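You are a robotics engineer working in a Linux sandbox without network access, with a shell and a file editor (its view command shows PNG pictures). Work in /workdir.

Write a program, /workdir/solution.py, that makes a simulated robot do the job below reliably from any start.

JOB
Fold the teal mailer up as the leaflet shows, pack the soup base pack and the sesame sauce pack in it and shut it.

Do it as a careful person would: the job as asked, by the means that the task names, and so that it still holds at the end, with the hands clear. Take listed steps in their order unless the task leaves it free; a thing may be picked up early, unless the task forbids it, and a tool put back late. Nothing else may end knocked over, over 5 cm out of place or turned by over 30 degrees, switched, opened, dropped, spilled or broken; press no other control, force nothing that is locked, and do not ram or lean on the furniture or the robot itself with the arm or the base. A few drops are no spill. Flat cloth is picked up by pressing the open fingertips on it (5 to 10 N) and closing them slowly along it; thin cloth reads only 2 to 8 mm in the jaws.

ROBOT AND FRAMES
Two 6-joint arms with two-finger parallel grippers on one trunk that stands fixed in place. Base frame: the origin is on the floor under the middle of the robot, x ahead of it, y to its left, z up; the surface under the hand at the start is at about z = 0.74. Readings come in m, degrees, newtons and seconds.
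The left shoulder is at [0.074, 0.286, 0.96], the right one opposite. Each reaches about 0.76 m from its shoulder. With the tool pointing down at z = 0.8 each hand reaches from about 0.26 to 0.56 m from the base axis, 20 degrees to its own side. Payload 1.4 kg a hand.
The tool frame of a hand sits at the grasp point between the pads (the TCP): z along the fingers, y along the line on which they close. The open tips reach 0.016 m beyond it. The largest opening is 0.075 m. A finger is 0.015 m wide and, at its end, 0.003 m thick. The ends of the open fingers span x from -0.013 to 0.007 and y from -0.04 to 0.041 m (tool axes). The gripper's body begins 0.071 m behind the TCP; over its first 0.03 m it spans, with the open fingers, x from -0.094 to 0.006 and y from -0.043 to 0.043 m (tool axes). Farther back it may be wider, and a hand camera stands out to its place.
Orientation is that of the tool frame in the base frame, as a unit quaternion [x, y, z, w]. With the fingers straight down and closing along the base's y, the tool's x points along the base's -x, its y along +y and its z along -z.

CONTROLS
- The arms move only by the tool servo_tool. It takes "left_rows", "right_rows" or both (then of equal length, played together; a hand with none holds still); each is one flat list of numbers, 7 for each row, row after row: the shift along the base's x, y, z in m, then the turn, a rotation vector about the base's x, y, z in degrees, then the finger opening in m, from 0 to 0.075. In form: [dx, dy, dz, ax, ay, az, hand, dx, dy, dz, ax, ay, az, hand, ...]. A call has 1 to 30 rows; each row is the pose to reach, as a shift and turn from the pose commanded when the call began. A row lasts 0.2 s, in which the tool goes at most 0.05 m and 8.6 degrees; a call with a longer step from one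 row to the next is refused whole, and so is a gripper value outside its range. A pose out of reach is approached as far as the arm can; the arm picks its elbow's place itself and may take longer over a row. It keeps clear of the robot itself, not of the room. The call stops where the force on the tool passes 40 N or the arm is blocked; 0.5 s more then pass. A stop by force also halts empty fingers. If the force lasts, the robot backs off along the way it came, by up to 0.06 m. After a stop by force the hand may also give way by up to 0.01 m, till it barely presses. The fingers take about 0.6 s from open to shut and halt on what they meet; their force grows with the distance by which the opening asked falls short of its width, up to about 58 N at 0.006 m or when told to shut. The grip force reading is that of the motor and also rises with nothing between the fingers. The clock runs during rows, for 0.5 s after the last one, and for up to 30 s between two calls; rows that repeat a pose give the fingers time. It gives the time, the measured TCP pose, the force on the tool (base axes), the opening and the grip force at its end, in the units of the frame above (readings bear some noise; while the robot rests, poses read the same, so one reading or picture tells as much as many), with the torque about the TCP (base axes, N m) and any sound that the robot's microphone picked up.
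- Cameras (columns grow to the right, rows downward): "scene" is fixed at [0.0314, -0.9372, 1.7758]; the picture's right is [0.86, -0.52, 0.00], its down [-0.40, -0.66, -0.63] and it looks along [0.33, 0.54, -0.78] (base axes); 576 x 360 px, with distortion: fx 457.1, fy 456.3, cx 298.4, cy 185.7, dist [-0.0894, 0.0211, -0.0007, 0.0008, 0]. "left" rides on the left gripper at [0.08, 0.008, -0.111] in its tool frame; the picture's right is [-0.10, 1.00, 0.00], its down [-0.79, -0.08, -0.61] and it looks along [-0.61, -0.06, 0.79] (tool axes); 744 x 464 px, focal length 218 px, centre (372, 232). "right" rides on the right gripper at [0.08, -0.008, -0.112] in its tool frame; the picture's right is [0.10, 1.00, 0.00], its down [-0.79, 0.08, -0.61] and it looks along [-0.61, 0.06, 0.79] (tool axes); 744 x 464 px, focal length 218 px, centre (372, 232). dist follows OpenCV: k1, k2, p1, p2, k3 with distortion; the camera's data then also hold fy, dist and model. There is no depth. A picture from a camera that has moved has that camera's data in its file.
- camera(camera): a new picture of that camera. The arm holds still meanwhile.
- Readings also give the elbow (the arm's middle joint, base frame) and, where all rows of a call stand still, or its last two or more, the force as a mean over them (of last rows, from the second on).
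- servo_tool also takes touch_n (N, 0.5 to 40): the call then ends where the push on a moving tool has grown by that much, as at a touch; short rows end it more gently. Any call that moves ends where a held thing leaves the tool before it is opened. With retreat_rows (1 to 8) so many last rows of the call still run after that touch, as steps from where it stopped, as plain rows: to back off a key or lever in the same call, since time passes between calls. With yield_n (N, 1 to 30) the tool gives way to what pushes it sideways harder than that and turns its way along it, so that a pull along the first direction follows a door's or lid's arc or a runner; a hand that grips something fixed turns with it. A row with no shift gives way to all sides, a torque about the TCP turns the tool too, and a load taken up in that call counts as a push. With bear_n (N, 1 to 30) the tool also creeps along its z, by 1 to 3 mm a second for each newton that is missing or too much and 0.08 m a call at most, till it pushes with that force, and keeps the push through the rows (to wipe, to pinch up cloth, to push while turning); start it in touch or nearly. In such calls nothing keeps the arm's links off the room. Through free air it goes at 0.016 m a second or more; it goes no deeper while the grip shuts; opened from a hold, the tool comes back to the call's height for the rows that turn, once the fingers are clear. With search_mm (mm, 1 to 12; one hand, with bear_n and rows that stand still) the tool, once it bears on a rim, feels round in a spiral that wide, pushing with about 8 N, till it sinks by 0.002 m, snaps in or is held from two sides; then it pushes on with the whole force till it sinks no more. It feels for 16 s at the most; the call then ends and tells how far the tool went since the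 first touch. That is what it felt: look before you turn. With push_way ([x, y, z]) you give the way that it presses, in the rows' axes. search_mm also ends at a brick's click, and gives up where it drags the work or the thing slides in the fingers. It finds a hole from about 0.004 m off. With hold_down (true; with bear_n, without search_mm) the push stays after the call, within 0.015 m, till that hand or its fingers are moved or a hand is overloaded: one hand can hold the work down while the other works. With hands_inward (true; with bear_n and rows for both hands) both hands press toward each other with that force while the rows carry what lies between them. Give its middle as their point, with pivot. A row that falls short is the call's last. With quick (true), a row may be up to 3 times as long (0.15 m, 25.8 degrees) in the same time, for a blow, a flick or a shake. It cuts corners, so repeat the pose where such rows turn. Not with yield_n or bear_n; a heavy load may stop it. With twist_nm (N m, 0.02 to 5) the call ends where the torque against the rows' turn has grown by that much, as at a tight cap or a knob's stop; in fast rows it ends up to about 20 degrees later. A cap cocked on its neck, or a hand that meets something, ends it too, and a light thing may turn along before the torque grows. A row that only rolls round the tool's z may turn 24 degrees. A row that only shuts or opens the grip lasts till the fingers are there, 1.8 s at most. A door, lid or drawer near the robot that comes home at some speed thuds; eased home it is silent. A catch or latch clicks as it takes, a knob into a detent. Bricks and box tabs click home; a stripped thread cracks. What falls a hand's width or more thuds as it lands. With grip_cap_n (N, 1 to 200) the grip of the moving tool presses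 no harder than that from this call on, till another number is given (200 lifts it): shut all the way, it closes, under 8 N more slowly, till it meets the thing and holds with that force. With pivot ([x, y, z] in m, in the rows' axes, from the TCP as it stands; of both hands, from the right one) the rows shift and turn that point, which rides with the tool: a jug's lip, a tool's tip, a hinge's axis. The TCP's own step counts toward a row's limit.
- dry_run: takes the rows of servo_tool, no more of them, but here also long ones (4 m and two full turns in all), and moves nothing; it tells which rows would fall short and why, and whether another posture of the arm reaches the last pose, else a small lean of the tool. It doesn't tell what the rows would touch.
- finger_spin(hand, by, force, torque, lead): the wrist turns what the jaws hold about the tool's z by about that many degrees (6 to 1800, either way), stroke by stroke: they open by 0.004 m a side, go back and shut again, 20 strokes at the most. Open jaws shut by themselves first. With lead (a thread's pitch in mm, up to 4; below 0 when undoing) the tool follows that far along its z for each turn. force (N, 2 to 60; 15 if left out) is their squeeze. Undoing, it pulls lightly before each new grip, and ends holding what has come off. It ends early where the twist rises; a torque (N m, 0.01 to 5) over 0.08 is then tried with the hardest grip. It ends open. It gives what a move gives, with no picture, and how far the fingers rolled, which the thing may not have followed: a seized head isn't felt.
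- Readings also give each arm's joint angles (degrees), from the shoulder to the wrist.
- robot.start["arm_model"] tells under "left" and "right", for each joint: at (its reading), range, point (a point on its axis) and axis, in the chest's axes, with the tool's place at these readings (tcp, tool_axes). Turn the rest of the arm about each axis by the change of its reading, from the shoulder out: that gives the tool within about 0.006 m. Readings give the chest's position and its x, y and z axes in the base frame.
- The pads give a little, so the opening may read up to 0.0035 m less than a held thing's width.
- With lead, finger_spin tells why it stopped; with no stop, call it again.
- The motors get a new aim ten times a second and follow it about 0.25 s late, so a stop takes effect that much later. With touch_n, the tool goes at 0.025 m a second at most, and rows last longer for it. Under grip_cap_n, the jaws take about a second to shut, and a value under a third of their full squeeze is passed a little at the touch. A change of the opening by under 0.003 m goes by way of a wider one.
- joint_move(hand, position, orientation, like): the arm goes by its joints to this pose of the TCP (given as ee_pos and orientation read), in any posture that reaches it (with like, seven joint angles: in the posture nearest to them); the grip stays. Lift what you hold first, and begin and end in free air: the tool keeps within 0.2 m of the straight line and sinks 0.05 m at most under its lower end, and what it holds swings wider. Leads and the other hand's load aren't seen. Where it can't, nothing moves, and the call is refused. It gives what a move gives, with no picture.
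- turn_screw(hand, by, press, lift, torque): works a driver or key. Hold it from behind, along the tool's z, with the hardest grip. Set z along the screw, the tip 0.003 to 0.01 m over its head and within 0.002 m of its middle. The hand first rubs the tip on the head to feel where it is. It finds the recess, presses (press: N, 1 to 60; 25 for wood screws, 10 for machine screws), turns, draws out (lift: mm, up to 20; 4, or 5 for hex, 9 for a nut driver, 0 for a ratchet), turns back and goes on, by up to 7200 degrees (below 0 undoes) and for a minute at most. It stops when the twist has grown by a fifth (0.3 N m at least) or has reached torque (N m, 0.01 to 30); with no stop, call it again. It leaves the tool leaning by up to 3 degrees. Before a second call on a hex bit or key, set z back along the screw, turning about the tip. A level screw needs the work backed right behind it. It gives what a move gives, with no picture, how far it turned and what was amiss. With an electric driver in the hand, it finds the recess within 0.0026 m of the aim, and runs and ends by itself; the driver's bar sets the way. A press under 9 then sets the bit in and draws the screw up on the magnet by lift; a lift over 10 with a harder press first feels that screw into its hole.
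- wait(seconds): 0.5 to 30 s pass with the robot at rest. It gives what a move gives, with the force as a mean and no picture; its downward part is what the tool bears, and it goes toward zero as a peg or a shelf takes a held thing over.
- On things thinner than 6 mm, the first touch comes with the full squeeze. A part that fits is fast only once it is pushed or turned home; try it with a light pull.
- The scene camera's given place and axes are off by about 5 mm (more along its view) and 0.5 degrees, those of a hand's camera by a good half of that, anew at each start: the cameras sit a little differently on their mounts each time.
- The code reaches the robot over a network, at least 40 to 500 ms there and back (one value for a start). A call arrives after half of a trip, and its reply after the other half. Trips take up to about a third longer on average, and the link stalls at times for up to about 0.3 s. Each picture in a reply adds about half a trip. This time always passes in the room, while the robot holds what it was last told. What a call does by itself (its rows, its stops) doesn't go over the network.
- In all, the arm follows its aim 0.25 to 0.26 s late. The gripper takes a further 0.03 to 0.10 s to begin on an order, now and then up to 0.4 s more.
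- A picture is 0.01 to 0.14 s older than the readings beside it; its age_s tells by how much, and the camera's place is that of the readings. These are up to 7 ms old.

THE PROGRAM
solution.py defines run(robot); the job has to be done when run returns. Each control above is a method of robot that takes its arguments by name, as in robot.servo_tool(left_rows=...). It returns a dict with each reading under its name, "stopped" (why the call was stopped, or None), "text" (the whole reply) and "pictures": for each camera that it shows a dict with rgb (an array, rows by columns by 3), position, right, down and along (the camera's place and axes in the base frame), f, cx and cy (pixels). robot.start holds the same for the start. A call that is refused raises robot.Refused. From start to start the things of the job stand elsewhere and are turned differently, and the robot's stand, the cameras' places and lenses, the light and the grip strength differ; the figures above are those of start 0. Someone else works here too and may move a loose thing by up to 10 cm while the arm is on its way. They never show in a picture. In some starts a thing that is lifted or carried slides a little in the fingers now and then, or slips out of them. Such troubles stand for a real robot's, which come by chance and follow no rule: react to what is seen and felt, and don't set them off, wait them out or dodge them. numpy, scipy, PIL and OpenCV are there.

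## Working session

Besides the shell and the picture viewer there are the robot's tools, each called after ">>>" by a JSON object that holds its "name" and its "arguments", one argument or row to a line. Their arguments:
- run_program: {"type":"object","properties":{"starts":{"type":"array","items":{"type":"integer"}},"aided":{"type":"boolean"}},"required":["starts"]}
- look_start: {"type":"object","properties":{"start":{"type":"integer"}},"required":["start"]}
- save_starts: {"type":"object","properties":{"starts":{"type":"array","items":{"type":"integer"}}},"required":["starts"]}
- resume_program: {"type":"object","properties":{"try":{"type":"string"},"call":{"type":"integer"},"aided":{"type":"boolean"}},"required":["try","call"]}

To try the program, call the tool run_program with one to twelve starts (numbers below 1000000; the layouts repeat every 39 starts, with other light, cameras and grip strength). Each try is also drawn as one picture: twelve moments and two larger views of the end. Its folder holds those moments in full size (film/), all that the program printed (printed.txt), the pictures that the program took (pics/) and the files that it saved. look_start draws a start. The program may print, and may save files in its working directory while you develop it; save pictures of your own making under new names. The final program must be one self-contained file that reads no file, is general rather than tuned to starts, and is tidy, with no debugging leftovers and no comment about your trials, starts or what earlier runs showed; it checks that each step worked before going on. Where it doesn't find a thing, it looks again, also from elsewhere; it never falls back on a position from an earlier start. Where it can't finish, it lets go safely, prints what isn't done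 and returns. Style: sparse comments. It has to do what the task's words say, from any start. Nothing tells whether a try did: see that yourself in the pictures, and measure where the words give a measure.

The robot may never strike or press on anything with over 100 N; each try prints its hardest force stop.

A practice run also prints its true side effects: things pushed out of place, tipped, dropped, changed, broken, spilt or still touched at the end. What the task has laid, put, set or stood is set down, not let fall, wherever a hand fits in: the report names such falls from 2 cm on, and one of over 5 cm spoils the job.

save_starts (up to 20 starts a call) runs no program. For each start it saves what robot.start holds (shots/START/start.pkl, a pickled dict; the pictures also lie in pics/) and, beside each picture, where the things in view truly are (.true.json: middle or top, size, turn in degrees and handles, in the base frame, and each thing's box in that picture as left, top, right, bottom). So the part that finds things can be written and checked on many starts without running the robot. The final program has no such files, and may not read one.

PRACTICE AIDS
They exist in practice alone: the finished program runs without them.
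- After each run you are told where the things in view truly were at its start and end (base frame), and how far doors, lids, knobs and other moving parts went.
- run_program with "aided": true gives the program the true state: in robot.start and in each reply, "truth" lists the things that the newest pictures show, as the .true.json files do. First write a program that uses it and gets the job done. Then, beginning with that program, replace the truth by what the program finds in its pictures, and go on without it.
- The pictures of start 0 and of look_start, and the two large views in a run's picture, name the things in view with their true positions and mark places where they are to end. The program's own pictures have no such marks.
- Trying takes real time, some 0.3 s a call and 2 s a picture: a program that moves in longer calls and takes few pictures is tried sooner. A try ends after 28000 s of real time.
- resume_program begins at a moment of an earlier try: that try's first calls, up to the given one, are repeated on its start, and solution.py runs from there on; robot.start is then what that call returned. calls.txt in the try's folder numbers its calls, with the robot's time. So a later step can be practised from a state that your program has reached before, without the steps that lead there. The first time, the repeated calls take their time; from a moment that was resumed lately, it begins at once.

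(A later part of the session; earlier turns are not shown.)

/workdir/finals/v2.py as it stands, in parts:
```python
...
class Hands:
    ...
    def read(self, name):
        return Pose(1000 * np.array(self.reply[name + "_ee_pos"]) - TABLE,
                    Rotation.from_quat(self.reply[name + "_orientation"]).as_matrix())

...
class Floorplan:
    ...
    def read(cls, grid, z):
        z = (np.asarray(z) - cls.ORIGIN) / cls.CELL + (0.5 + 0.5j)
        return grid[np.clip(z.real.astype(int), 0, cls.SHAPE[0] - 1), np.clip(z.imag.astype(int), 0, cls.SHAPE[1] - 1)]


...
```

View /workdir/v/b.png

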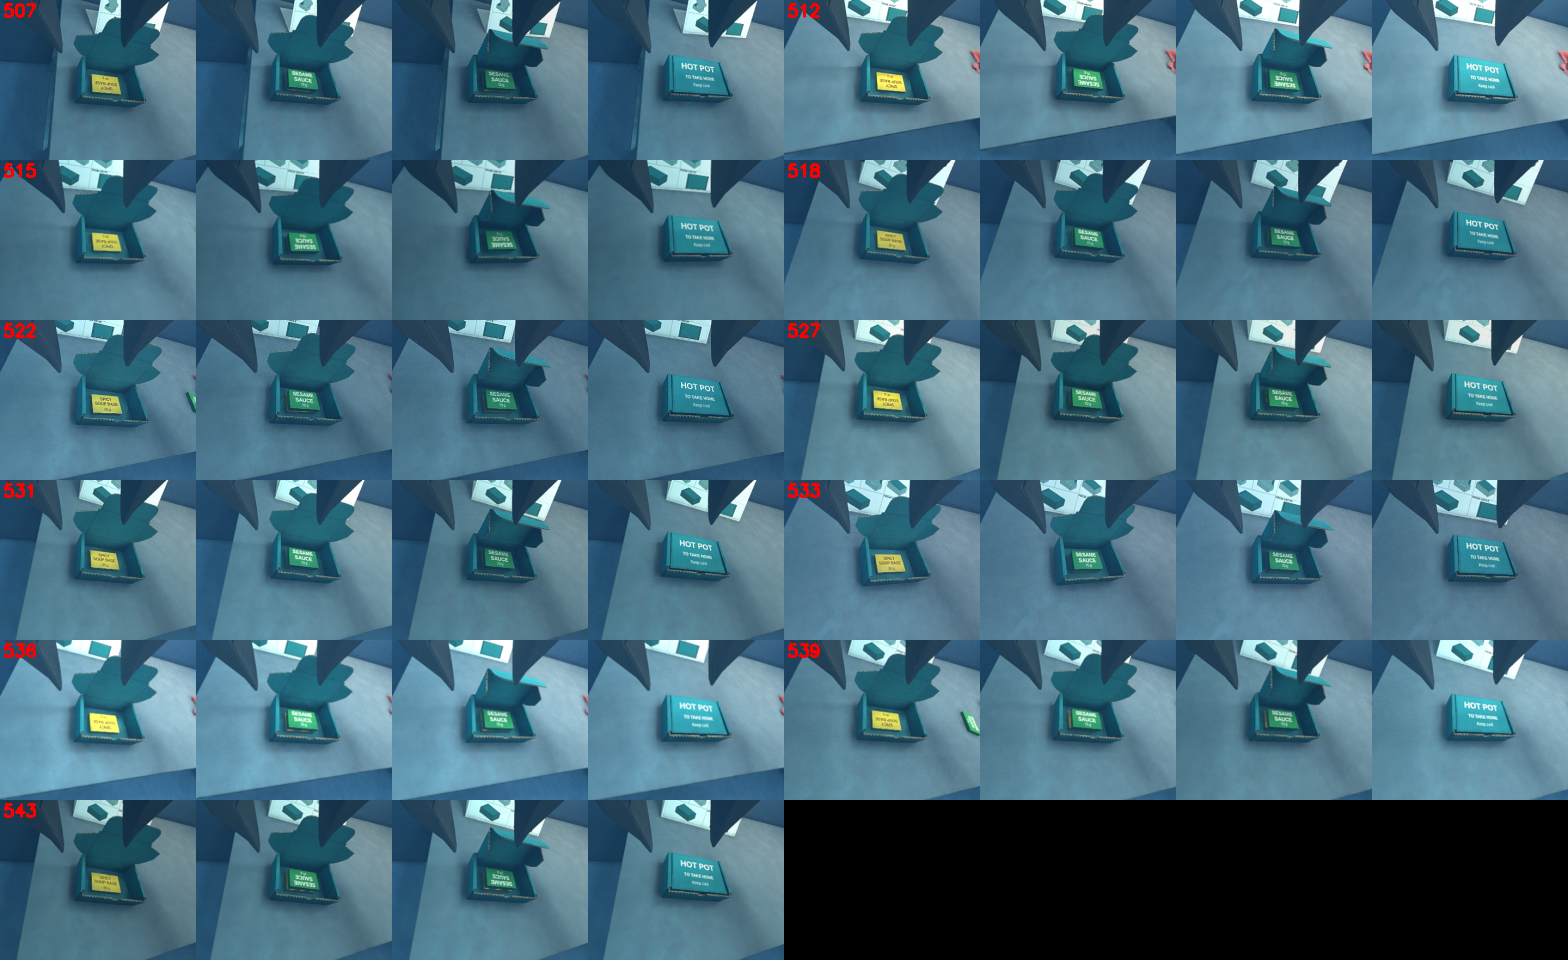

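View /workdir/runs/088_start509/film.png

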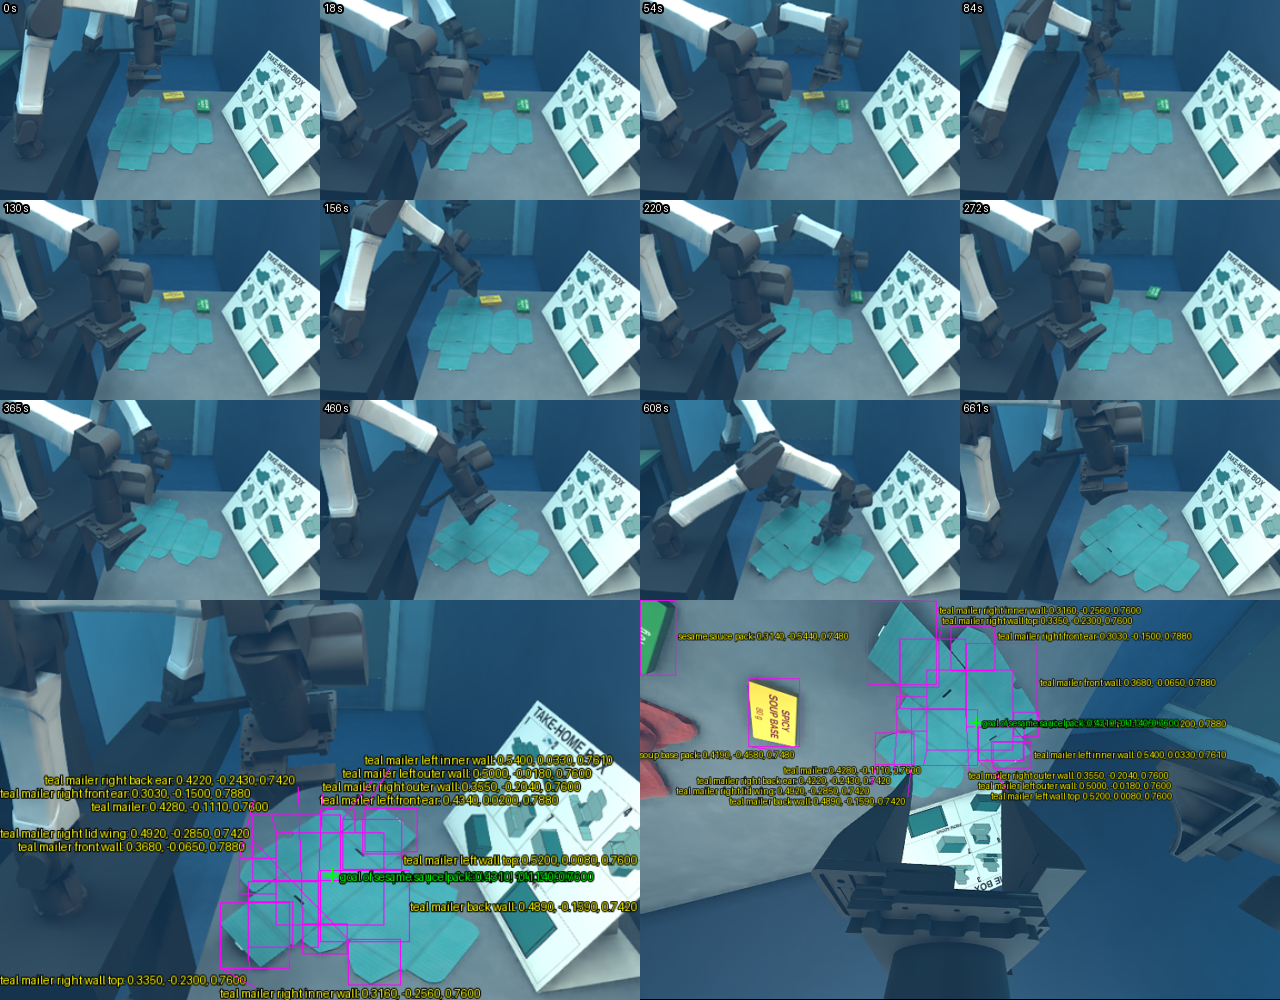

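```bash
cd /workdir && cmp solution.py finals/v2.py && echo same && wc -l solution.py && python3 -c "import ast;ast.parse(open('solution.py').read());print('parses')" && grep -nE "open\(|pickle|imwrite|truth|\.save\(|np\.load" solution.py | head; grep -nE "^(import|from) " solution.py; grep -n "#" solution.py | head -40
```

```text
same
1905 solution.py
parses
6:import re
7:from collections import namedtuple
8:from contextlib import suppress
9:from functools import partial
10:from itertools import product
12:import cv2
13:import numpy as np
14:from scipy.optimize import least_squares
15:from scipy.spatial import ConvexHull
16:from scipy.spatial.transform import Rotation
24:SHELF = 165.0  # front edge of the plate that carries the arms
28:# A pose of the tool, its opening, and the force and torque that the fingertips are to put on what they touch.
131:    # Spread of the errors: joint zeros, sag, the arm's seat (shift, tilt), the camera's seat (shift, turn).
882:        # Cast onto the level of its top, and onto that down to which its sides show, the pack is what both share.
899:    # Where both hands look at the mailer from: ahead of it, to its side, height, lean and pitch.
1425:        # A push along a half-shut lid would slide the box away, so the other hand leans against its back.
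1750:    # Good places for the mailer: at first turned so that the arms face its front and back, later its sides.
```

```bash
cd /workdir && grep -n "out of reach" solution.py; grep -n "def move" -A62 solution.py | sed -n 1,110p; ls runs | tail -14
```

```text
447:                raise Failed(self.reply["stopped"] or "a pose was out of reach")
481:        stopped = bool(self.reply["stopped"]) or "out of reach" in self.reply["text"]
434:    def move(self, paths, step=30.0, swing=7.0, rest=0, **options):
435-        """Plays a list of poses for each hand that is named."""
436-        for name, path in paths.items():
437-            if not self.reaches(name, path, -5):
438-                raise Failed(f"the {name} hand cannot reach that far")
439-        rows = self.rows({name: plan + plan[-1:] * rest for name, plan in self.plan(paths, step, swing).items()}, step)
440-        bearing = {name: [goal] for name, goal in self.goal.items() if goal.force.any()}
441-        while any(rows.values()):
442-            if self.send({name: todo[:30] for name, todo in rows.items()}, options):
443-                rows = {name: todo[30:] for name, todo in rows.items()}
444-                continue
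445-            let_go = re.search(r"row (\d+).*held thing left", self.reply["text"])
446-            if not let_go or self.carrying:
447-                raise Failed(self.reply["stopped"] or "a pose was out of reach")
448-            plans = {name: [goal for _, goal in todo[int(let_go[1]) - 1:]] for name, todo in rows.items()}
449-            count = max(map(len, plans.values()))
450-            rows = self.rows({**{name: goal * count for name, goal in bearing.items()}, **plans}, step)
451-
452-    def go(self, name, *poses, **options):
453-        self.move({name: list(poses)}, **options)
454-
455-    def grip(self, name, opening, rest=3, **options):
456-        self.go(name, self.goal[name]._replace(opening=opening), rest=rest, **options)
457-
458-    def wait(self, seconds):
459-        self.reply = self.robot.wait(seconds=seconds)
460-
461-    def come_to_rest(self):
462-        """Waits until the soft arms have stopped swinging."""
463-        for _ in range(8):
464-            before, self.resting = self.resting, vec(*map(self.angles, SIDE))
465-            if np.abs(self.resting - before).max() < 0.25:
466-                break
467-            self.wait(0.5)
468-
469-    def reaches(self, name, poses, margin):
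470-        arm = self.arms[name]
471-        return all(arm.slack(arm.aim(pose)) > margin for pose in poses)
472-
473-    def send(self, batch, options):
474-        flat = {}
475-        for name, rows in batch.items():
476-            p, R = self.sent[name][:2]
477-            flat[name + "_rows"] = [float(x) for row, goal in rows for x in
478-                                    (*(row.p - p) / 1000, *rotvec(row.R @ R.T), np.clip(goal.opening, 0, WIDE) / 1000)]
479-        self.reply = self.robot.servo_tool(**flat, **options)
480-        self.heard += "".join(re.findall("heard.*", self.reply["text"]))
481-        stopped = bool(self.reply["stopped"]) or "out of reach" in self.reply["text"]
482-        for name, rows in batch.items():
483-            self.sent[name], self.goal[name] = rows[-1]
484-        for name in SIDE if self.reply["stopped"] else batch if stopped else ():
485-            self.forget(name, self.goal[name].opening)
486-        return not stopped
487-
488-    def miss(self, name):
489-        pose, goal = self.pose(name), self.goal[name]
490-        return pose.p + pose.R @ TIP - goal.p - goal.R @ TIP
491-
492-    def settle(self, name):
493-        """Works off what the joints' friction leaves of a move through free air."""
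494-        for _ in range(3):
495-            if np.linalg.norm(self.miss(name)) < 1:
496-                break
--
1460:    def move(self, paths, **_):
1461-        for name, path in paths.items():
1462-            self.poses.setdefault(name, []).extend(path)
1463-            self.goal[name] = path[-1]
1464-
1465-    def enter(self, poses):
1466-        self.move({name: [pose] for name, pose in poses.items()})
1467-
1468-    def approach(self, name, pose):
1469-        self.go(name, pose)
1470-
1471-    def reaches(self, *_):
1472-        return False
1473-
1474-    def miss(self, name):
1475-        return np.zeros(3)
1476-
1477-    def succeed(self, *_):
1478-        return True
1479-
1480-    settle = wait = pinch = seat_tab = succeed
1481-
1482-    def margins(self, z, yaw):
1483-        """For each place, the least slack of a joint or, at 3 mm a degree, of the room on the table."""
1484-        turned = spin(yaw - self.ideal[1])[:, None]
1485-        margins = [26 - 2 * np.abs(np.angle(turned, deg=True))]
1486-
1487:        def moved(points):
1488-            return raised(z[:, None] + turned * (flatten(points) - self.ideal[0]), points[:, 2])
1489-
1490-        def clear(points):
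1491-            return Floorplan.read(self.table.clear, flatten(moved(points)) - 0.45 * points[:, 2])
1492-
1493-        room = [clear(self.card) - 10, Floorplan.read(self.table.on_table, z[:, None]) - 40]
1494-        for name, poses in self.poses.items():
1495-            arm, (p, R, _, force, _) = self.arms[name], map(np.array, zip(*poses))
1496-            q = arm.solve(moved(p), raised(turned[..., None] * (R[:, 0] + 1j * R[:, 1]), R[:, 2]).swapaxes(-1, -2))
1497-            margins.append(arm.slack(q + [arm.aim(pose) for pose in poses] - arm.solve(p, R)))
1498-            hands = np.array([np.concatenate(arm.parts(pose)[:5]) for pose in poses])
1499-            hand, low = np.concatenate(hands), hands[hands[..., 2] < 135]
1500-            bearing = np.r_[(p + R @ TIP)[force[:, 2] < -8], hands[(hands[..., 2] < 4) & (force[:, 2:] < -1)]]
1501-            room += [moved(low[ConvexHull(low[:, :2]).vertices])[..., 0] - SHELF - 8,
1502-                     clear(hand[ConvexHull(hand).vertices]) - 10,
1503-                     Floorplan.read(self.table.on_table, flatten(moved(bearing))) - 8]
1504-        return np.concatenate(margins + [part / 3 for part in room], 1).min(1)
1505-
087_start438
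087_start446
088_start507
088_start509
088_start512
088_start515
088_start518
088_start522
088_start527
088_start531
088_start533
088_start536
088_start539
088_start543
```

```bash
cd /workdir && sed -n 1690,1905p solution.py
```

```text
                    and not self.collides(hand, pose))

        ends = [spin(self.bearing(hand, pack.place))] if reach(pack.place) > 480 else spin(pack.yaw + vec(0, 180))
        strokes = ((z, out) for out in sorted(ends, key=room, reverse=True) if room(out) > 20 for z in
                   pack.place + out * np.arange(((corners(pack) - pack.place) / out).real.max() + 22, -35, -4))
        start, out = next(((z, out) for z, out in strokes if free(z) and free(z - 120 * out)), (None, None))
        if start is None:
            raise Failed(f"no hand can get at the {name}")
        self.approach(hand, finger(start - 80 * out, 70))
        self.go(hand, finger(start, 32))
        self.go(hand, finger(start, 3, down=3), finger(start - 120 * out, 3, -3 * out, 3), step=8)
        self.go(hand, finger(start - 115 * out, 5), finger(start - 115 * out, 80))

    def put_down(self, name, place, grasp):
        hand = grasp.hand
        self.carry(hand, taking(place, grasp, self.LOW))
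        self.carry(hand, taking(place, grasp, 5), step=8)
        self.let_go(hand, WIDE)
        self.go(hand, taking(place, grasp, 90, WIDE))
        pack, whole = find_pack([self.view(hand)], name)
        self.packs[name] = pack if whole else place

    def ferry(self, name):
        """Takes the pack one stage toward the free part of the table on the right."""
        from_packs = self.from_packs(name)
        for hand in sorted(("right", "left"), key=lambda hand: sum(grasp.hand == hand for grasp in self.missed) // 3):
            for grasp in self.grasps(hand, self.packs[name], from_packs):
                for place in self.places(hand, from_packs):
                    for putting in self.grasps(hand, place, from_packs, [grasp.tilt]):
                        self.pick(name, grasp)
                        return self.put_down(name, place, putting)
        self.rake(name)

    def pack_in(self, name, level):
        def inside(x, y, z, pitch=9.0, opening=0.0):
            return self.at((x, y, z), edgewise(1, grasp.tilt, pitch), opening)

        grasp = next(self.grasps("right", self.packs[name], self.from_packs(name), (8, 0, 20)), None)
        if not grasp:
            return self.ferry(name)
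        self.pick(name, grasp)
        self.carry("right", inside(220, -25, self.LOW, 0), inside(160, -20, 80), inside(0, -13, 78))
        self.carry("right", inside(0, 3, 11 + PACK_SIZE[2] * level), step=8)
        self.let_go("right", 62)
        self.go("right", inside(0, -13, 75, opening=62), inside(0, -30, 100, opening=62))

    def shove(self, track):
        hand = nearer_hand(track.mean())
        finger, ways = partial(self.finger, hand), np.gradient(track) / np.abs(np.gradient(track))
        self.approach(hand, finger(track[0], 35))
        self.go(hand, *(finger(track[0], height) for height in (6, 4, 2)), finger(track[0], 0, down=2), step=8)
        self.go(hand, *(finger(z, 0, 2 * way, 2) for z, way in zip(track[1:], ways[1:])), step=11)
        short = np.clip(-(flatten(self.miss(hand)) / ways[-1]).real, 0, 15)
        self.go(hand, finger(track[-1] + short * ways[-1], 0, 2 * ways[-1], 2), step=8, rest=2)
        self.go(hand, finger(track[-1] - 6 * ways[-1], 1), finger(track[-1] - 6 * ways[-1], 60))


class Job(Mover):
    """The steps in their order, each repeated until the pictures show that it is done."""

    # Good places for the mailer: at first turned so that the arms face its front and back, later its sides.
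    SLANTED, SQUARE = (375 - 22j, -134), (405 - 45j, -94)

    def __init__(self, robot):
        super().__init__(robot)
        self.packed, self.undone = [], ""

    def back_off(self):
        """Lets go of what the hands press or pinch, and draws them back."""
        self.carrying = False
        for name in SIDE:
            try:
                p, R, opening = self.goal[name][:3]
                self.go(name, Pose(p, R, opening), Pose(p, R, min(WIDE, self.opening(name) + 30)),
                        rest=3, grip_cap_n=200)
                self.go(name, backed(self.goal[name], 70))
            except (Failed, self.robot.Refused):
                continue

    def until(self, what, done, action, check=None, tries=5):
        self.undone = what
        for _ in range(tries):
            for part in filter(None, (action, check)) if not done() else ():
                try:
                    part()
                except (Failed, self.robot.Refused) as trouble:
                    print(f"Trying to {what}: {trouble}")
                    self.back_off()
        if not done():
            raise Failed("it did not work in several tries")

    def find_mailer(self):
        self.mailer, share = find_blank(self.survey(self.random.uniform(-60, 60)))
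        if share < 0.4:
            raise Failed("no flat blank is in sight")
        self.calibrate()

    def shove_blank(self, place):
        """The first push of a plan that takes the flat blank to a place. Returns whether there is one."""
        start, goal = ((z, spin(yaw)) for z, yaw in (self.mailer.place(), place))
        for z, e, (shifts, turns, track) in Shoves(self.table, map(corners, self.packs.values())).search(start, goal):
            self.shove(z + e * track)
            self.mailer = self.mailer.placed(z + e * shifts[-1], np.angle(e * turns[-1], deg=True))
            return True
        return False

    def unparked(self):
        return [name for name in PACK_IS_YELLOW if name not in self.packs or self.packs[name].place.imag > self.PARKED]

    def park_pack(self):
        self.find_packs()
        for name in sorted(self.unparked(), key=lambda name: abs(self.packs[name].place + 300j))[:1]:
            self.ferry(name)

    def better_place(self, fold, ideal):
        return Rehearsal(self, fold, ideal).better_place(self.mailer.place())

    def fold(self, what, fold, ideal, done, ranges):
        """One fold of the mailer, which is first moved if the hands cannot do it where it is."""
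        def action():
            place = self.mailer["lid"] < 20 and self.better_place(fold, ideal)
            if place and self.mailer["front"] > 45:
                self.drag(*place)
                self.look_all(ranges)
            elif place and self.shove_blank(place):
                return
            fold(self)

        self.until(what, done, action, partial(self.look_all, ranges))

    def look_all(self, ranges):
        walls = (80, 95) if self.locked else (0, 100)
        self.look(dict(back=walls, front=walls, **ranges))
        self.mailer.update({name + MARK[s]: fold for s in self.locked for name, fold in ROLLED.items()})

    def past(self, angle, *names):
        return lambda: all(self.mailer[name] > angle for name in names)

    def pack(self, name):
        def action():
            self.find_packs()
            self.pack_in(name, len(self.packed))

        def done():
            pack, whole = find_pack(self.views, name, CARD + PACK_SIZE[2] * len(self.packed))
            if whole and abs(pack.place - self.mailer.place()[0]) < 35:
                self.packs[name] = pack
                return True

        self.until(f"put the {name} in", done, action, partial(self.look_all, {}), 8)
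        self.packed.append(name)

    def prepare(self):
        self.until("find the mailer", lambda: self.rounds, self.find_mailer, partial(self.look, {}, 1), 3)

    def clear(self):
        self.until("set the packs aside", lambda: not self.unparked(), self.park_pack, tries=16)

    def bring(self):
        arrived = []

        def action():
            place = self.better_place(Folder.raise_front, self.SLANTED)
            if not place or not self.shove_blank(place):
                arrived.append(place)

        self.look({}, 1)
        self.until("bring the blank between the arms", lambda: arrived, action, partial(self.look, {}, 1), 30)

    def tune(self):
        self.until("calibrate the arms", lambda: self.rounds[1:], self.calibrate, partial(self.look, {}), 3)

    def front(self):
        self.fold("raise the front wall", Folder.raise_front, self.SLANTED, self.past(45, "front"), {})

    def crease(self):
        self.fold("crease the front wall", Folder.crease_front, self.SLANTED, self.past(72, "front"), {})

    def back(self):
        self.fold("raise the back wall", Folder.raise_back, self.SLANTED, self.past(58, "back"), {})

    def ears(self, s):
        ears = dict.fromkeys(("front ear" + MARK[s], "back ear" + MARK[s]), (0, 110))
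        self.fold("fold the ears in", partial(Folder.fold_ears, s=s), self.SQUARE, self.past(65, *ears), ears)

    def side(self, s):
        self.fold("roll the side walls over", partial(Folder.roll_side, s=s), self.SQUARE, lambda: s in self.locked,
                  {name + MARK[s]: (0, 100) for name in ("outer", "top", "inner")})

    def tuck(self):
        self.fold("bend the tuck flap", Folder.bend_tuck, self.SQUARE, self.past(60, "tuck"), dict(tuck=(0, 110)))

    def wing(self, s):
        wing = {"wing" + MARK[s]: (0, 120)}
        self.fold("bend the wings", partial(Folder.bend_wing, s=s), self.SQUARE, self.past(83, *wing), wing)

    def shut(self):
        self.fold("shut the lid", Folder.shut_lid, self.SQUARE, self.past(84, "lid"), dict(lid=(0, 92), tuck=(0, 110)))

    def steps(self):
        return [self.prepare, self.clear, self.bring, self.tune, self.front, self.crease, self.back,
                *(partial(step, s) for step in (self.ears, self.side) for s in MARK),
                *(partial(self.pack, name) for name in PACK_IS_YELLOW), self.tuck,
                *(partial(self.wing, s) for s in MARK), self.shut]


def run(robot):
    job = Job(robot)
    try:
        for step in job.steps():
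            step()
    except (Failed, robot.Refused) as trouble:
        job.back_off()
        print(f"Not done: could not {job.undone} ({trouble}); the steps after that are left undone too.")
    else:
        print("The mailer is folded, packed and shut.")
```

```bash
cd /workdir && ls runs/088_start509 && cat runs/088_start509/printed.txt && wc -l runs/088_start509/calls.txt && grep -n -i "reach" runs/088_start509/calls.txt | cut -c1-500; grep -n "def raise_front" -A48 solution.py; sed -n 1440,1459p solution.py; sed -n 1505,1530p solution.py
```

```text
calls.txt
film
film.png
pics
printed.txt
solution.py
Trying to set the packs aside: stopped in row 8 (right hand): the held thing left the tool; the commanded pose is now the measured one
Trying to set the packs aside: the sesame sauce pack has been moved
Trying to raise the front wall: a pose was out of reach
Trying to raise the front wall: a pose was out of reach
Trying to raise the front wall: a pose was out of reach
Trying to raise the front wall: a pose was out of reach
Not done: could not raise the front wall (it did not work in several tries); the steps after that are left undone too.
397 runs/088_start509/calls.txt
1141:    def raise_front(self):
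1142-        """With the back wall pinned, pries the front edge up, pinches it and lays the floor down under it."""
1143-        x, wall, holding = -45, -FRONT_EDGE - WALL_Y, edgewise(1, 15, -14)
1144-
1145-        def pry(tipped, push=6.0, lift=2.5, reach=wall, above=0.0, down=0.0):
1146-            R = rot("z", np.interp(tipped, (9, 12), (5, -4))) @ edgewise(
1147-                -1, np.interp(tipped, (3, 9, 25, 44), (-6, 22, 22, 10)), 5 + 0.3 * tipped)
1148-            force = rot("x", -tipped) @ (0, push, min(tipped / 8, 1.2 + tipped / 32, lift) - down)
1149-            return self.front_pad_at(on_front(x, 0, reach, 0.5, tipped) + (0, 0, above) + 5 * R[:, 0], R, 66, force)
1150-
1151-        def under(tipped, reach=wall, force=NO_FORCE):
1152-            R = edgewise(-1, 0, np.interp(tipped, (12, 30), (22, 30)))
1153-            return self.front_pad_at(on_front(x, 0, reach, 1.5, tipped), R, 60, rot("x", -tipped) @ force, 28)
1154-
1155-        def held(tipped, slope, down=0.0):
1156-            return self.front_pad_at(on_front(x, slope - tipped, wall, 0, tipped), edgewise(-1, 0, 90 - slope), 0,
1157-                                     rot("x", -tipped) @ (0, 0, -down), 28)
1158-
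1159-        self.enter({"left": pry(0, 0, reach=72, above=70), "right": self.at((x + 10, 91, 80), holding)})
1160-        self.pin("right", x + 10, 91, holding, 18)
1161-        for _ in range(4 * (self.mailer["back"] < 12)):
1162-            self.go("left", pry(0, 0, reach=70, above=40), pry(0, 0, reach=63, above=6), step=15)
1163-            self.settle("left")
1164-            self.go("left", pry(0, 0, reach=62, down=1.5), pry(0, 2, down=2), pry(0, down=2.5), step=5, rest=1)
1165-            self.go("left", *map(pry, (3, 5, 7, 9, 12, 16, 20, 26, 32, 38, 44)))
1166-            if self.miss("left") @ unit(pry(44, lift=0).force) < 13:
1167-                self.go("left", pry(32, 6, 1.6), pry(24, 4, 0.8), pry(18, 3, 0.3), pry(16, 0, 0), pry(16, 0, 0, 78),
1168-                        step=20)
1169-                break
1170-            self.go("left", pry(30, 0, 0, 85))
1171-        low = np.clip(self.mailer["back"] - 4, 12, 30)
1172-        self.go("left", under(low, 85), under(low, 60), under(low, force=(0, 3, 0)), step=15)
1173-        self.go("left", *(under(tipped, force=(0, np.interp(tipped, (17, 55), (2.5, 0.3)), 1.3))
1174-                          for tipped in (18, 24, 32, 40, 50, 60) if tipped > low), step=12)
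1175-        self.go("left", held(65, 65, -1.3), step=12)
1176-        self.pinch("left")
1177-        self.rise("right", 30)
1178-        self.go("right", self.at((40, 130, 60), holding), self.at((200, 150, 110), holding))
1179-        beyond = [pose for pose in (held(0, fold, 3) for fold in (100, 105, 110)) if self.reaches("left", [pose], 0)]
1180-        self.go("left", held(50, 68), held(34, 74, 2), held(17, 84, 3), held(0, 95, 3), *beyond, step=10)
1181-        self.wait(20)
1182-        self.go("left", held(0, 80), held(0, 65))
1183-        self.grip("left", 40)
1184-        self.go("left", self.on_wall(-1, -x, 0, 65, 85, 40))
1185-        self.mailer = self.mailer.but(dict(front=62, back=28, floor=0))
1186-
1187-    def crease_front(self):
1188-        """Bends the front wall far over, so that it stays up."""
1189-        pose = self.take_front(1, -15, 8)
            self.go(hand, swing(58), fork(42, 19, 40, 21), fork(38, -46, 40, 21), step=12)
            self.mailer = self.mailer.but(dict(lid=40))
            raise Failed("a flap caught on the rim")
        self.go(hand, fork(77, 19, 33, 35, 0.17), fork(80, 19, 33, 10, 0.17), fork(82, 19, 33, -3, 0.17), swing=4)
        self.go(hand, *(self.eased(hand, fork(91, 19, 33, -3, moment)) for moment in (0.25, 0.6, 1.0)), step=5)
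        self.wait(10)
        self.go(hand, fork(90, 19, 33, -3), fork(85, 19, 33, -3, above=90), step=10)
        if start > 15:
            self.go(HAND[-s], *behind[1::-1])
        self.mailer = self.mailer.but(dict(back=90, lid=90, tuck=89))


class Rehearsal(Folder):
    """Goes through a fold without moving, to tell where on the table it can be done."""

    def __init__(self, job, fold, ideal):
        vars(self).update(vars(job), goal=dict(job.goal), locked=set(job.locked), mailer=job.mailer.placed(*ideal))
        self.ideal, self.card, self.poses = ideal, np.concatenate(self.mailer.polygons()), {}
        fold(self)


    def better_place(self, place):
        """A place to which the mailer should be moved first, or None."""
        x, y, yaw = np.mgrid[-70:71:10, -80:61:10, -18:19:3].reshape(3, -1)
        z, yaw = np.r_[place[0], self.ideal[0] + x + 1j * y], np.r_[place[1], self.ideal[1] + yaw]
        margins = self.margins(z, yaw)
        best = np.argmax(np.minimum(margins, 9)
                         - np.hypot(np.abs(z - self.ideal[0]) / 25, wrap(yaw - self.ideal[1]) / 8))
        return (z[best], yaw[best]) if margins[0] < min(1, margins[best] - 3) else None


Grasp = namedtuple("Grasp", "hand flip tilt")


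def over(z, height, R, opening=0.0, push=0j, down=0.0):
    return tip_at((z.real, z.imag, height), R, opening, (push.real, push.imag, -down))


def nearer_hand(z):
    return "left" if z.imag > 0 else "right"


def taking(pack, grasp, height, opening=0.0):
    """The pose of a hand that takes the pack across its width and leans along it."""
    yaw = pack.yaw + grasp.flip
    place = pack.place - spin(yaw) * np.interp(grasp.tilt, (-22, -10, 20, 42), (-15, 0, 0, 22))
```

```bash
cd /workdir && cut -c1-170 runs/088_start509/calls.txt | sed -n '1,6p;' ; sed -n 120,260p solution.py
```

```text
1 2.0 s servo_tool
2 3.3 s wait
3 3.5 s camera
4 3.9 s camera
5 5.8 s servo_tool
6 7.1 s wait

class Arm:
    """Kinematics of one arm, and the errors between its readings and its true pose."""

    LIMITS = vec((-148, 173), (-88, 118), (22, 175), (-88, 88), (2, 178), (-118, 118))
    UPPER, FORE, BEND, DROP = 264.0, np.hypot(245, 60), heading((245, 60)), 74.0
    HAND = vec(44, 0, 166.3)
    STIFFNESS = vec(80, 80, 80, 10, 10, 10)
    MASSES = ((1, 1.47, (0, 0, 130)), (2, 0.98, (-54, 0, 122)), (3, 0.47, (6, 0, -57)),
              (4, 0.4, (0, 0, 0)), (5, 0.6, (-10, 0, -70)))
    SAG = vec(0.04, 0.04, 0.16, 0.35, 0.85, 0.85)
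    # Spread of the errors: joint zeros, sag, the arm's seat (shift, tilt), the camera's seat (shift, turn).
    SPREAD = np.r_[2, 2, 2, 4, 2, 3, 0.04, 0.08, 0.2, 0.2, 6, 6, 5, 0.5, 0.7, 2, 2, 2, 0.2, 0.2, 0.2]

    def __init__(self, name):
        self.name, self.side = name, SIDE[name]
        self.seat = vec(60, 300 * self.side, 220)
        self.errors = np.zeros(len(self.SPREAD))
        self.mount = (vec(80, 7.85 * self.side, -111.6),
                      rot("z", 180 + 5.65 * self.side) @ rot("y", 37.73) @ rot("z", -90))

    def chain(self, q):
        s = self.side
        links = ((2, -s, 0, self.seat), (1, 1, 0, (20, 0, 0)), (1, 1, 0, (0, 0, self.UPPER)),
                 (1, 1, 180, (-60, 0, 245)), (0, s, 90, (0, 0, -self.DROP)), (2, s, 0, (0, 0, 0)))
        p, R, points, axes, frames = np.zeros(3), np.eye(3), [], [], []
        for angle, (axis, sign, zero, offset) in zip(q, links):
            p = p + R @ offset
            R = R @ rot("xyz"[axis], sign * (angle - zero))
            points.append(p)
            axes.append(sign * R[:, axis])
            frames.append(R)
        R = R @ DOWN
        return p + R @ self.HAND, R, np.array(points), np.array(axes), frames

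    def solve(self, p, R):
        """Joint angles at which the tool reads as this pose; if it is too far, the elbow passes its limit."""
        wrist = p - R @ self.HAND - self.seat
        out, M = flatten(wrist), R @ DOWN
        x_axis, y_axis, z_axis = (flatten(M[..., k]) * np.abs(out) / out for k in range(3))
        pitch, roll = heading((M[..., 2, 2], z_axis.real)), heading((y_axis.imag, x_axis.imag))
        lean = -np.degrees(np.arcsin(np.clip(z_axis.imag, -1, 1)))
        r, z = np.abs(out) - 20 + self.DROP * sin(pitch), wrist[..., 2] + self.DROP * cos(pitch)
        c = (r * r + z * z - self.UPPER ** 2 - self.FORE ** 2) / (2 * self.UPPER * self.FORE)
        fold = np.degrees(np.arccos(np.clip(c, -1, 0.99))) - 100 * np.maximum(c - 0.99, 0)
        shoulder = heading((z, r)) - heading((self.UPPER + self.FORE * cos(fold), self.FORE * sin(fold)))
        elbow = fold + self.BEND
        return np.stack([-self.side * np.angle(out, deg=True), shoulder, elbow, 180 + pitch - shoulder - elbow,
                         90 + self.side * lean, self.side * roll], -1)

    def slack(self, q):
        return np.minimum(q - self.LIMITS[:, 0], self.LIMITS[:, 1] - q).min(-1)

    def limited(self, q):
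        inside = np.clip(q, *self.LIMITS.T)
        inside[1] -= (inside[2] - q[2]) / 2
        return inside

    def torques(self, q, force, torque):
        p, R, points, axes, _ = self.chain(q)
        return np.cross(axes, p + R @ TIP - points) @ force / 1000 + axes @ torque

    def weight(self, q):
        _, _, points, axes, frames = self.chain(q)
        torques = np.zeros(6)
        for k, mass, centre in self.MASSES:
            arm = (points[k] + frames[k] @ centre - points)[:k + 1]
            torques[:k + 1] -= 0.00981 * mass * (axes[:k + 1, 0] * arm[:, 1] - axes[:k + 1, 1] * arm[:, 0])
        return torques

    def tool(self, q, push=None, errors=None):
        """True pose of the tool at these joint readings."""
        e = self.errors if errors is None else errors
        load = self.weight(q) - (self.torques(q, *push) if np.any(push) else 0)
        p, R = self.chain(q + e[:6] + (self.SAG + np.r_[0, e[6:10], 0]) * load)[:2]
        tilt = turn((e[13], e[14], 0))
        return self.seat + e[10:13] + tilt @ (p - self.seat), tilt @ R

    def camera(self, q, push=None, errors=None):
        e = self.errors if errors is None else errors
        p, R = self.tool(q, push, e)
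        return p + R @ (self.mount[0] + e[15:18]), R @ turn(e[18:21]) @ self.mount[1]

    def joints(self, pose):
        """Joint readings at which the tool truly has this pose."""
        p, R = pose.p, pose.R
        for _ in range(3):
            q = self.solve(p, R)
            (read_p, read_R), (true_p, true_R) = self.chain(q)[:2], self.tool(q, pose[3:])
            p, R = pose.p + read_p - true_p, pose.R @ true_R.T @ read_R
        return self.solve(p, R)

    def aim(self, pose):
        """Joint command that brings the soft arm to this pose while it pushes with the pose's force."""
        q = self.joints(pose)
        return q + np.degrees(self.torques(q, *pose[3:]) / self.STIFFNESS)

    def parts(self, pose):
        """Corners of convex blocks that hold the camera, the gripper, the wrist, the fingers and the arm's links."""
        _, _, joints, _, frames = self.chain(self.solve(pose.p, pose.R))
        half = pose.opening / 2
        blade = vec(*((x, half + y, z) for z, back, thick in ((16, -4, 3), (-52, -78, 25))
                      for x in (7, back) for y in (0, thick)))
        hand = [block((88, 8 * self.side, -122), (22, 22, 22)), block((-44, 0, -70), (51, max(46, half + 26), 22)),
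                block((-44, 0, -145), (40, 40, 55)), blade, blade * (1, -1, 1)]
        cube = block((0, 0, 0), (45, 45, 45))
        links = [np.r_[a + cube @ frame.T, b + cube @ frame.T]
                 for a, b, frame in zip(joints[1:4], joints[2:], frames[1:])]
        return [pose.p + part @ pose.R.T for part in hand] + links

    def clearance(self, pose, points, floor=0.0):
        """How far the hand and arm keep from these points and above this level."""
        parts = self.parts(pose)
        planes = (ConvexHull(part).equations for part in parts)
        return min(np.concatenate(parts)[:, 2].min() - floor,
                   *((e[:, :3] @ points.T + e[:, 3:]).max(0).min() for e in planes))

    def sweep(self, a, b):
        """Poses from a to b that keep the fingertips on a line and turn the wrist's joints evenly."""
        qa, qb = self.solve(a.p, a.R), self.solve(b.p, b.R)
        wide = np.linalg.norm(rotvec(b.R @ a.R.T)) > 25
        poses = []
        for t in np.linspace(0, 1, int(np.abs(qb - qa).max() / 13) + 2)[1:-1] if wide else ():
            q, tip = qa + t * (qb - qa), (1 - t) * (a.p + a.R @ TIP) + t * (b.p + b.R @ TIP)
            R = even = self.chain(q)[1]
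            for _ in range(3):
                R = rot("z", self.side * (q[0] - self.solve(tip - R @ TIP, R)[0])) @ even
            poses.append(blend(a, b, t)._replace(p=tip - R @ TIP, R=R))
        return poses + [b]


CARD = 3.0
WALL_Y, LID_Y, TUCK_Y, FRONT_EDGE = 51.5, 110.5, 210.0, -109.7
EAR_X, WING_X, WING_EDGE = 85.0, 77.0, 126.2
OUTER_X, TOP_X, INNER_X, FLAP_EDGE = 88.5, 147.4, 154.2, 209.7
MARK = {1: "+", -1: "-"}
ROLLED = {"outer": 90, "top": 82, "inner": 98, "front ear": 91, "back ear": 91}
Panel = namedtuple("Panel", "parent hinge outward outline")


def make_panels():
```

```bash
cd /workdir && awk '{printf "%s:%s:%s ", $1,$2,substr($4,1,3)} END{print ""}' runs/088_start509/calls.txt | cut -c2600-; sed -n 385,433p solution.py; sed -n 497,560p solution.py; grep -rl "out of reach" runs/*/printed.txt | tail -20
```

```text
ai 200:309.8:cam 201:311.1:ser 202:312.1:ser 203:313.1:ser 204:314.0:ser 205:315.4:ser 206:319.0:ser 207:320.3:wai 208:320.5:cam 209:321.9:ser 210:328.4:ser 211:330.3:ser 212:331.3:ser 213:333.1:ser 214:334.4:ser 215:335.8:wai 216:336.1:cam 217:339.3:ser 218:340.6:wai 219:340.8:cam 220:341.2:cam 221:345.8:ser 222:347.9:ser 223:350.7:ser 224:352.2:ser 225:353.8:ser 226:358.1:ser 227:359.3:wai 228:359.6:cam 229:360.0:cam 230:364.7:ser 231:366.9:ser 232:370.0:ser 233:371.6:ser 234:373.1:ser 235:377.3:ser 236:378.6:wai 237:378.8:cam 238:379.2:cam 239:380.8:ser 240:382.0:wai 241:382.2:cam 242:382.6:cam 243:388.3:ser 244:389.5:wai 245:389.8:cam 246:392.2:ser 247:393.4:wai 248:393.7:cam 249:395.7:ser 250:397.0:wai 251:397.2:cam 252:401.5:ser 253:402.7:wai 254:402.9:cam 255:404.7:ser 256:406.0:wai 257:406.2:cam 258:409.4:ser 259:410.6:wai 260:410.9:cam 261:413.3:ser 262:414.5:wai 263:414.7:cam 264:419.0:ser 265:420.3:wai 266:420.6:cam 267:422.8:ser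 268:424.0:wai 269:425.3:wai 270:425.6:cam 271:428.2:ser 272:429.5:wai 273:429.7:cam 274:434.9:ser 275:438.4:ser 276:439.6:wai 277:439.9:cam 278:442.4:ser 279:443.6:wai 280:443.8:cam 281:446.9:ser 282:448.1:wai 283:448.3:cam 284:451.2:ser 285:452.4:wai 286:452.6:cam 287:456.0:ser 288:457.3:wai 289:457.5:cam 290:459.9:ser 291:461.2:wai 292:461.5:cam 293:465.0:ser 294:466.3:wai 295:466.6:cam 296:469.2:ser 297:470.4:wai 298:470.6:cam 299:472.8:ser 300:474.1:wai 301:474.4:cam 302:477.4:ser 303:478.6:wai 304:478.9:cam 305:483.7:ser 306:488.2:ser 307:489.4:wai 308:489.7:cam 309:490.1:cam 310:492.2:ser 311:493.4:wai 312:493.7:cam 313:494.0:cam 314:499.3:ser 315:500.5:ser 316:503.0:ser 317:505.0:ser 318:505.9:ser 319:509.3:ser 320:513.3:ser 321:515.6:ser 322:518.0:ser 323:521.5:ser 324:523.3:ser 325:524.6:ser 326:528.2:ser 327:529.6:ser 328:534.7:ser 329:535.9:wai 330:536.2:cam 331:536.5:cam 332:538.7:ser 333:539.9:wai 334:540.2:cam 335:540.6:cam 336:547.0:ser 337:548.2:ser 338:550.8:ser 339:552.8:ser 340:553.8:ser 341:555.8:ser 342:557.1:ser 343:561.6:ser 344:562.9:wai 345:563.2:cam 346:563.5:cam 347:566.0:ser 348:567.2:wai 349:567.4:cam 350:567.8:cam 351:575.5:ser 352:576.7:ser 353:578.8:ser 354:580.8:ser 355:581.7:ser 356:583.7:ser 357:585.0:ser 358:589.5:ser 359:590.7:wai 360:591.0:cam 361:591.4:cam 362:593.8:ser 363:595.1:wai 364:595.3:cam 365:595.7:cam 366:603.0:ser 367:604.2:ser 368:606.2:ser 369:608.2:ser 370:609.2:ser 371:611.5:ser 372:612.9:ser 373:617.3:ser 374:618.5:wai 375:618.8:cam 376:619.2:cam 377:621.6:ser 378:622.8:wai 379:623.0:cam 380:623.5:cam 381:631.3:ser 382:633.5:ser 383:635.5:ser 384:636.8:ser 385:638.4:ser 386:645.3:ser 387:646.5:wai 388:646.8:cam 389:647.1:cam 390:649.4:ser 391:650.7:wai 392:650.9:cam 393:651.3:cam 394:656.2:ser 395:657.5:ser 396:659.4:ser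 397:660.7:ser 
    def opening(self, name):
        return 1000 * self.reply[name + "_opening"]

    def pose(self, name):
        push = self.goal[name][3:]
        return Pose(*self.arms[name].tool(self.angles(name), push), self.opening(name), *push)

    def forget(self, name, opening):
        """Takes the pose that the hand has as the commanded one."""
        self.sent[name] = self.read(name)
        self.goal[name] = Pose(*self.arms[name].tool(self.angles(name)), opening)
        self.trim[name], self.arrivals[name] = np.zeros(3), 0

    def anchor(self, name):
        """A stop leaves the commanded pose unsure. On average, moves through free air end on it."""
        self.arrivals[name] += 1
        self.sent[name] = blend(self.sent[name], self.read(name), 1 / self.arrivals[name])

    def plan(self, paths, step, swing):
        """Splits the hands' paths, waypoint by waypoint, into an equal number of short steps."""
        def steps(a, b):
            return max(stride(a, b, step, swing),
                       np.linalg.norm(b.force - a.force) / 2 + np.linalg.norm(b.torque - a.torque) / 0.3)

        plans = {name: [self.goal[name]] for name in paths}
        for k in range(max(map(len, paths.values()))):
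            legs = {name: plans[name][-1:] + self.arms[name].sweep(plans[name][-1], path[min(k, len(path) - 1)])
                    for name, path in paths.items()}
            count = int(np.ceil(max(1, *((len(leg) - 1) * max(map(steps, leg, leg[1:])) for leg in legs.values()))))
            for name, leg in legs.items():
                for t in np.linspace(0, len(leg) - 1, count + 1)[1:-1]:
                    plans[name].append(blend(leg[int(t)], leg[int(t) + 1], t % 1))
                plans[name].append(leg[-1])
        return {name: plan[1:] for name, plan in plans.items()}

    def rows(self, plans, step):
        """The command for each step of the plans, with more rows where a step would be too long for one."""
        rows = {name: [(self.sent[name], None)] for name in plans}
        for goals in zip(*plans.values()):
            steps = {}
            for name, goal in zip(plans, goals):
                arm = self.arms[name]
                q = arm.limited(arm.aim(goal._replace(p=goal.p + self.trim[name])))
                steps[name] = rows[name][-1][0], Pose(*arm.chain(q)[:2]), goal
            count = 1 + int(max(stride(a, b, min(48, 1.4 * step), 8.4) for a, b, _ in steps.values()))
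            for name, (a, b, goal) in steps.items():
                rows[name] += [(blend(a, b, (k + 1) / count), goal) for k in range(count)]
        return {name: row[1:] for name, row in rows.items()}

            self.trim[name] = np.clip(self.trim[name] - 0.9 * self.miss(name), -6, 6)
            self.go(name, self.goal[name])

    def insist(self, name):
        """Pushes harder while the hand stays short of its goal."""
        for _ in range(2):
            goal = self.goal[name]
            if self.miss(name) @ unit(goal.force) < -4:
                self.go(name, goal._replace(force=1.3 * goal.force), step=6)

    def eased(self, name, pose):
        """The pose with no more force than the soft arm gives within its lead over the tool."""
        arm = self.arms[name]
        lead = np.linalg.norm(arm.chain(arm.aim(pose))[0] - arm.chain(arm.joints(pose))[0])
        return pose._replace(force=pose.force * min(1, 88 / lead))

    def rise(self, name, height):
        pose = Pose(*self.goal[name][:3])
        self.go(name, pose, pose._replace(p=pose.p + (0, 0, height)))


class View:
    """A picture, its camera's pose and the measures of colour that are taken from it."""

    def __init__(self, picture, pose, blinds):
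        self.p, self.R = pose
        self.focal = vec(picture["f"], picture.get("fy", picture["f"]))
        self.centre = vec(picture["cx"], picture["cy"]) - 0.5
        self.barrel = picture.get("dist", (0, 0))[:2]
        rgb = cv2.GaussianBlur(np.asarray(picture["rgb"], np.float32), (0, 0), 0.9)
        self.size = np.array(rgb.shape[1::-1])
        red, self.light, blue = cv2.split(np.log(rgb + 4))
        self.red, self.blue = red - self.light, blue - self.light
        self.free = np.ones(rgb.shape[:2], np.float32)
        for points in blinds:
            uv = self.project(points[(points - self.p) @ self.R[:, 2] > 5])
            if len(uv) > 2:
                cv2.fillConvexPoly(self.free, cv2.convexHull(uv.astype(np.int32)), 0)
        self.free = cv2.erode(self.free, np.ones((13, 13)), borderValue=0)
        packs = cv2.morphologyEx((self.blue < -0.15).astype(np.float32), cv2.MORPH_OPEN, np.ones((4, 4)))
        self.open = self.free * (1 - cv2.dilate(packs, np.ones((5, 5))))
        self.teal = np.clip((-0.32 * self.red - 0.68 * self.blue - 0.125) / 0.06, -1, 1) * self.open
        self.coarse = cv2.resize(self.teal, None, fx=0.5, fy=0.5, interpolation=cv2.INTER_AREA)
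        level = cv2.GaussianBlur(rgb[..., 1], (0, 0), 5) + 20
        self.slopes = cv2.merge([slope / level for mix in ((-19.0, 22.0, -5.0), (5.0, 8.0, 7.0))
                                 for slope in np.gradient(rgb @ np.float32(mix))[::-1]])

    def project(self, points):
        local = (points - self.p) @ self.R
        xy = np.clip(local[..., :2] / np.maximum(local[..., 2:], 1), -20, 20)
        r2 = (xy * xy).sum(-1, keepdims=True)
        return xy * (1 + self.barrel[0] * r2 + self.barrel[1] * r2 * r2) * self.focal + self.centre

    @staticmethod
    def sample(image, uv):
        grid = uv.reshape(-1, *uv.shape[-2:]).astype(np.float32)
        return cv2.remap(image, grid, None, cv2.INTER_LINEAR).reshape(uv.shape[:-1] + image.shape[2:])

    def from_above(self, image, cells, height=0.0):
        return self.sample(image, self.project(raised(cells, height)))


class Tracker:
    """Fits the jointed model of the mailer to pictures."""
runs/003_start38/printed.txt
runs/088_start509/printed.txt
```

```bash
cd /workdir && grep -rh -o ".\{0,160\}out of reach.\{0,260\}" runs/*/printed.txt | grep -v "Trying to" | sort | uniq | tail -14
```

```text
right hand out of reach, approached as far as the arm can: row 5 (row 5: joint 4 at its end (1 is at the shoulder); short by 0.013 m and 3.0 degrees)
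t_ee_pos', 'right_orientation', 'right_wrist_force', 'right_ft_torque', 'right_opening', 'right_finger_force', 'right_joint angles', 'right_elbow', 'right hand out of reach, approached as far as the arm can', "left joints allow a turn about the tool's z of", "right joints allow a turn about the tool's z of", 'chest position', 'chest axes', 'truth', 'pictures']) dict_keys([]) [{'name': 'teal mailer', 'centre': [0.376, -0.141, 0.7
```

```bash
cd /workdir && grep -n "def pin" -A16 solution.py | head -60; printf 'def run(robot):\n    print(robot.start["text"])\n' > solution.py
```

```text
1098:    def pin(self, hand, x, y, R, force, opening=0.0):
1099-        self.go(hand, self.at((x, y, 22), R, opening))
1100-        self.go(hand, self.eased(hand, self.at((x, y, 5), R, opening, force=(0, 0, -force))), step=9)
1101-
1102:    def pinch(self, hand):
1103-        self.grip(hand, 0, rest=4)
1104-        if not 0.8 < self.opening(hand) < 7:
1105-            raise Failed("the card is not between the fingers")
1106-
1107-    def on_wall(self, s, x, tilt, fold, height=28.0, opening=0.0, down=0.0, tipped=0.0):
1108-        return self.at(on_front(s * x, fold, height, 0, tipped), edgewise(s, tilt, 90 - fold - tipped), opening,
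1109-                       force=(0, 0, -down))
1110-
1111-    def take_front(self, s, x, tilt):
1112-        """Pinches the front wall and sets the floor down. Returns the hand's pose as a function of the wall's fold."""
1113-        hand, pose = HAND[s], partial(self.on_wall, s, x, tilt)
1114-        fold, tipped = np.clip(self.mailer["front"] + 2, 50, 85), self.mailer["floor"]
1115-        self.approach(hand, pose(fold, 85, 40, tipped=tipped))
1116-        self.go(hand, pose(fold, 28, 28, tipped=tipped), step=12)
1117-        self.settle(hand)
1118-        self.pinch(hand)
```

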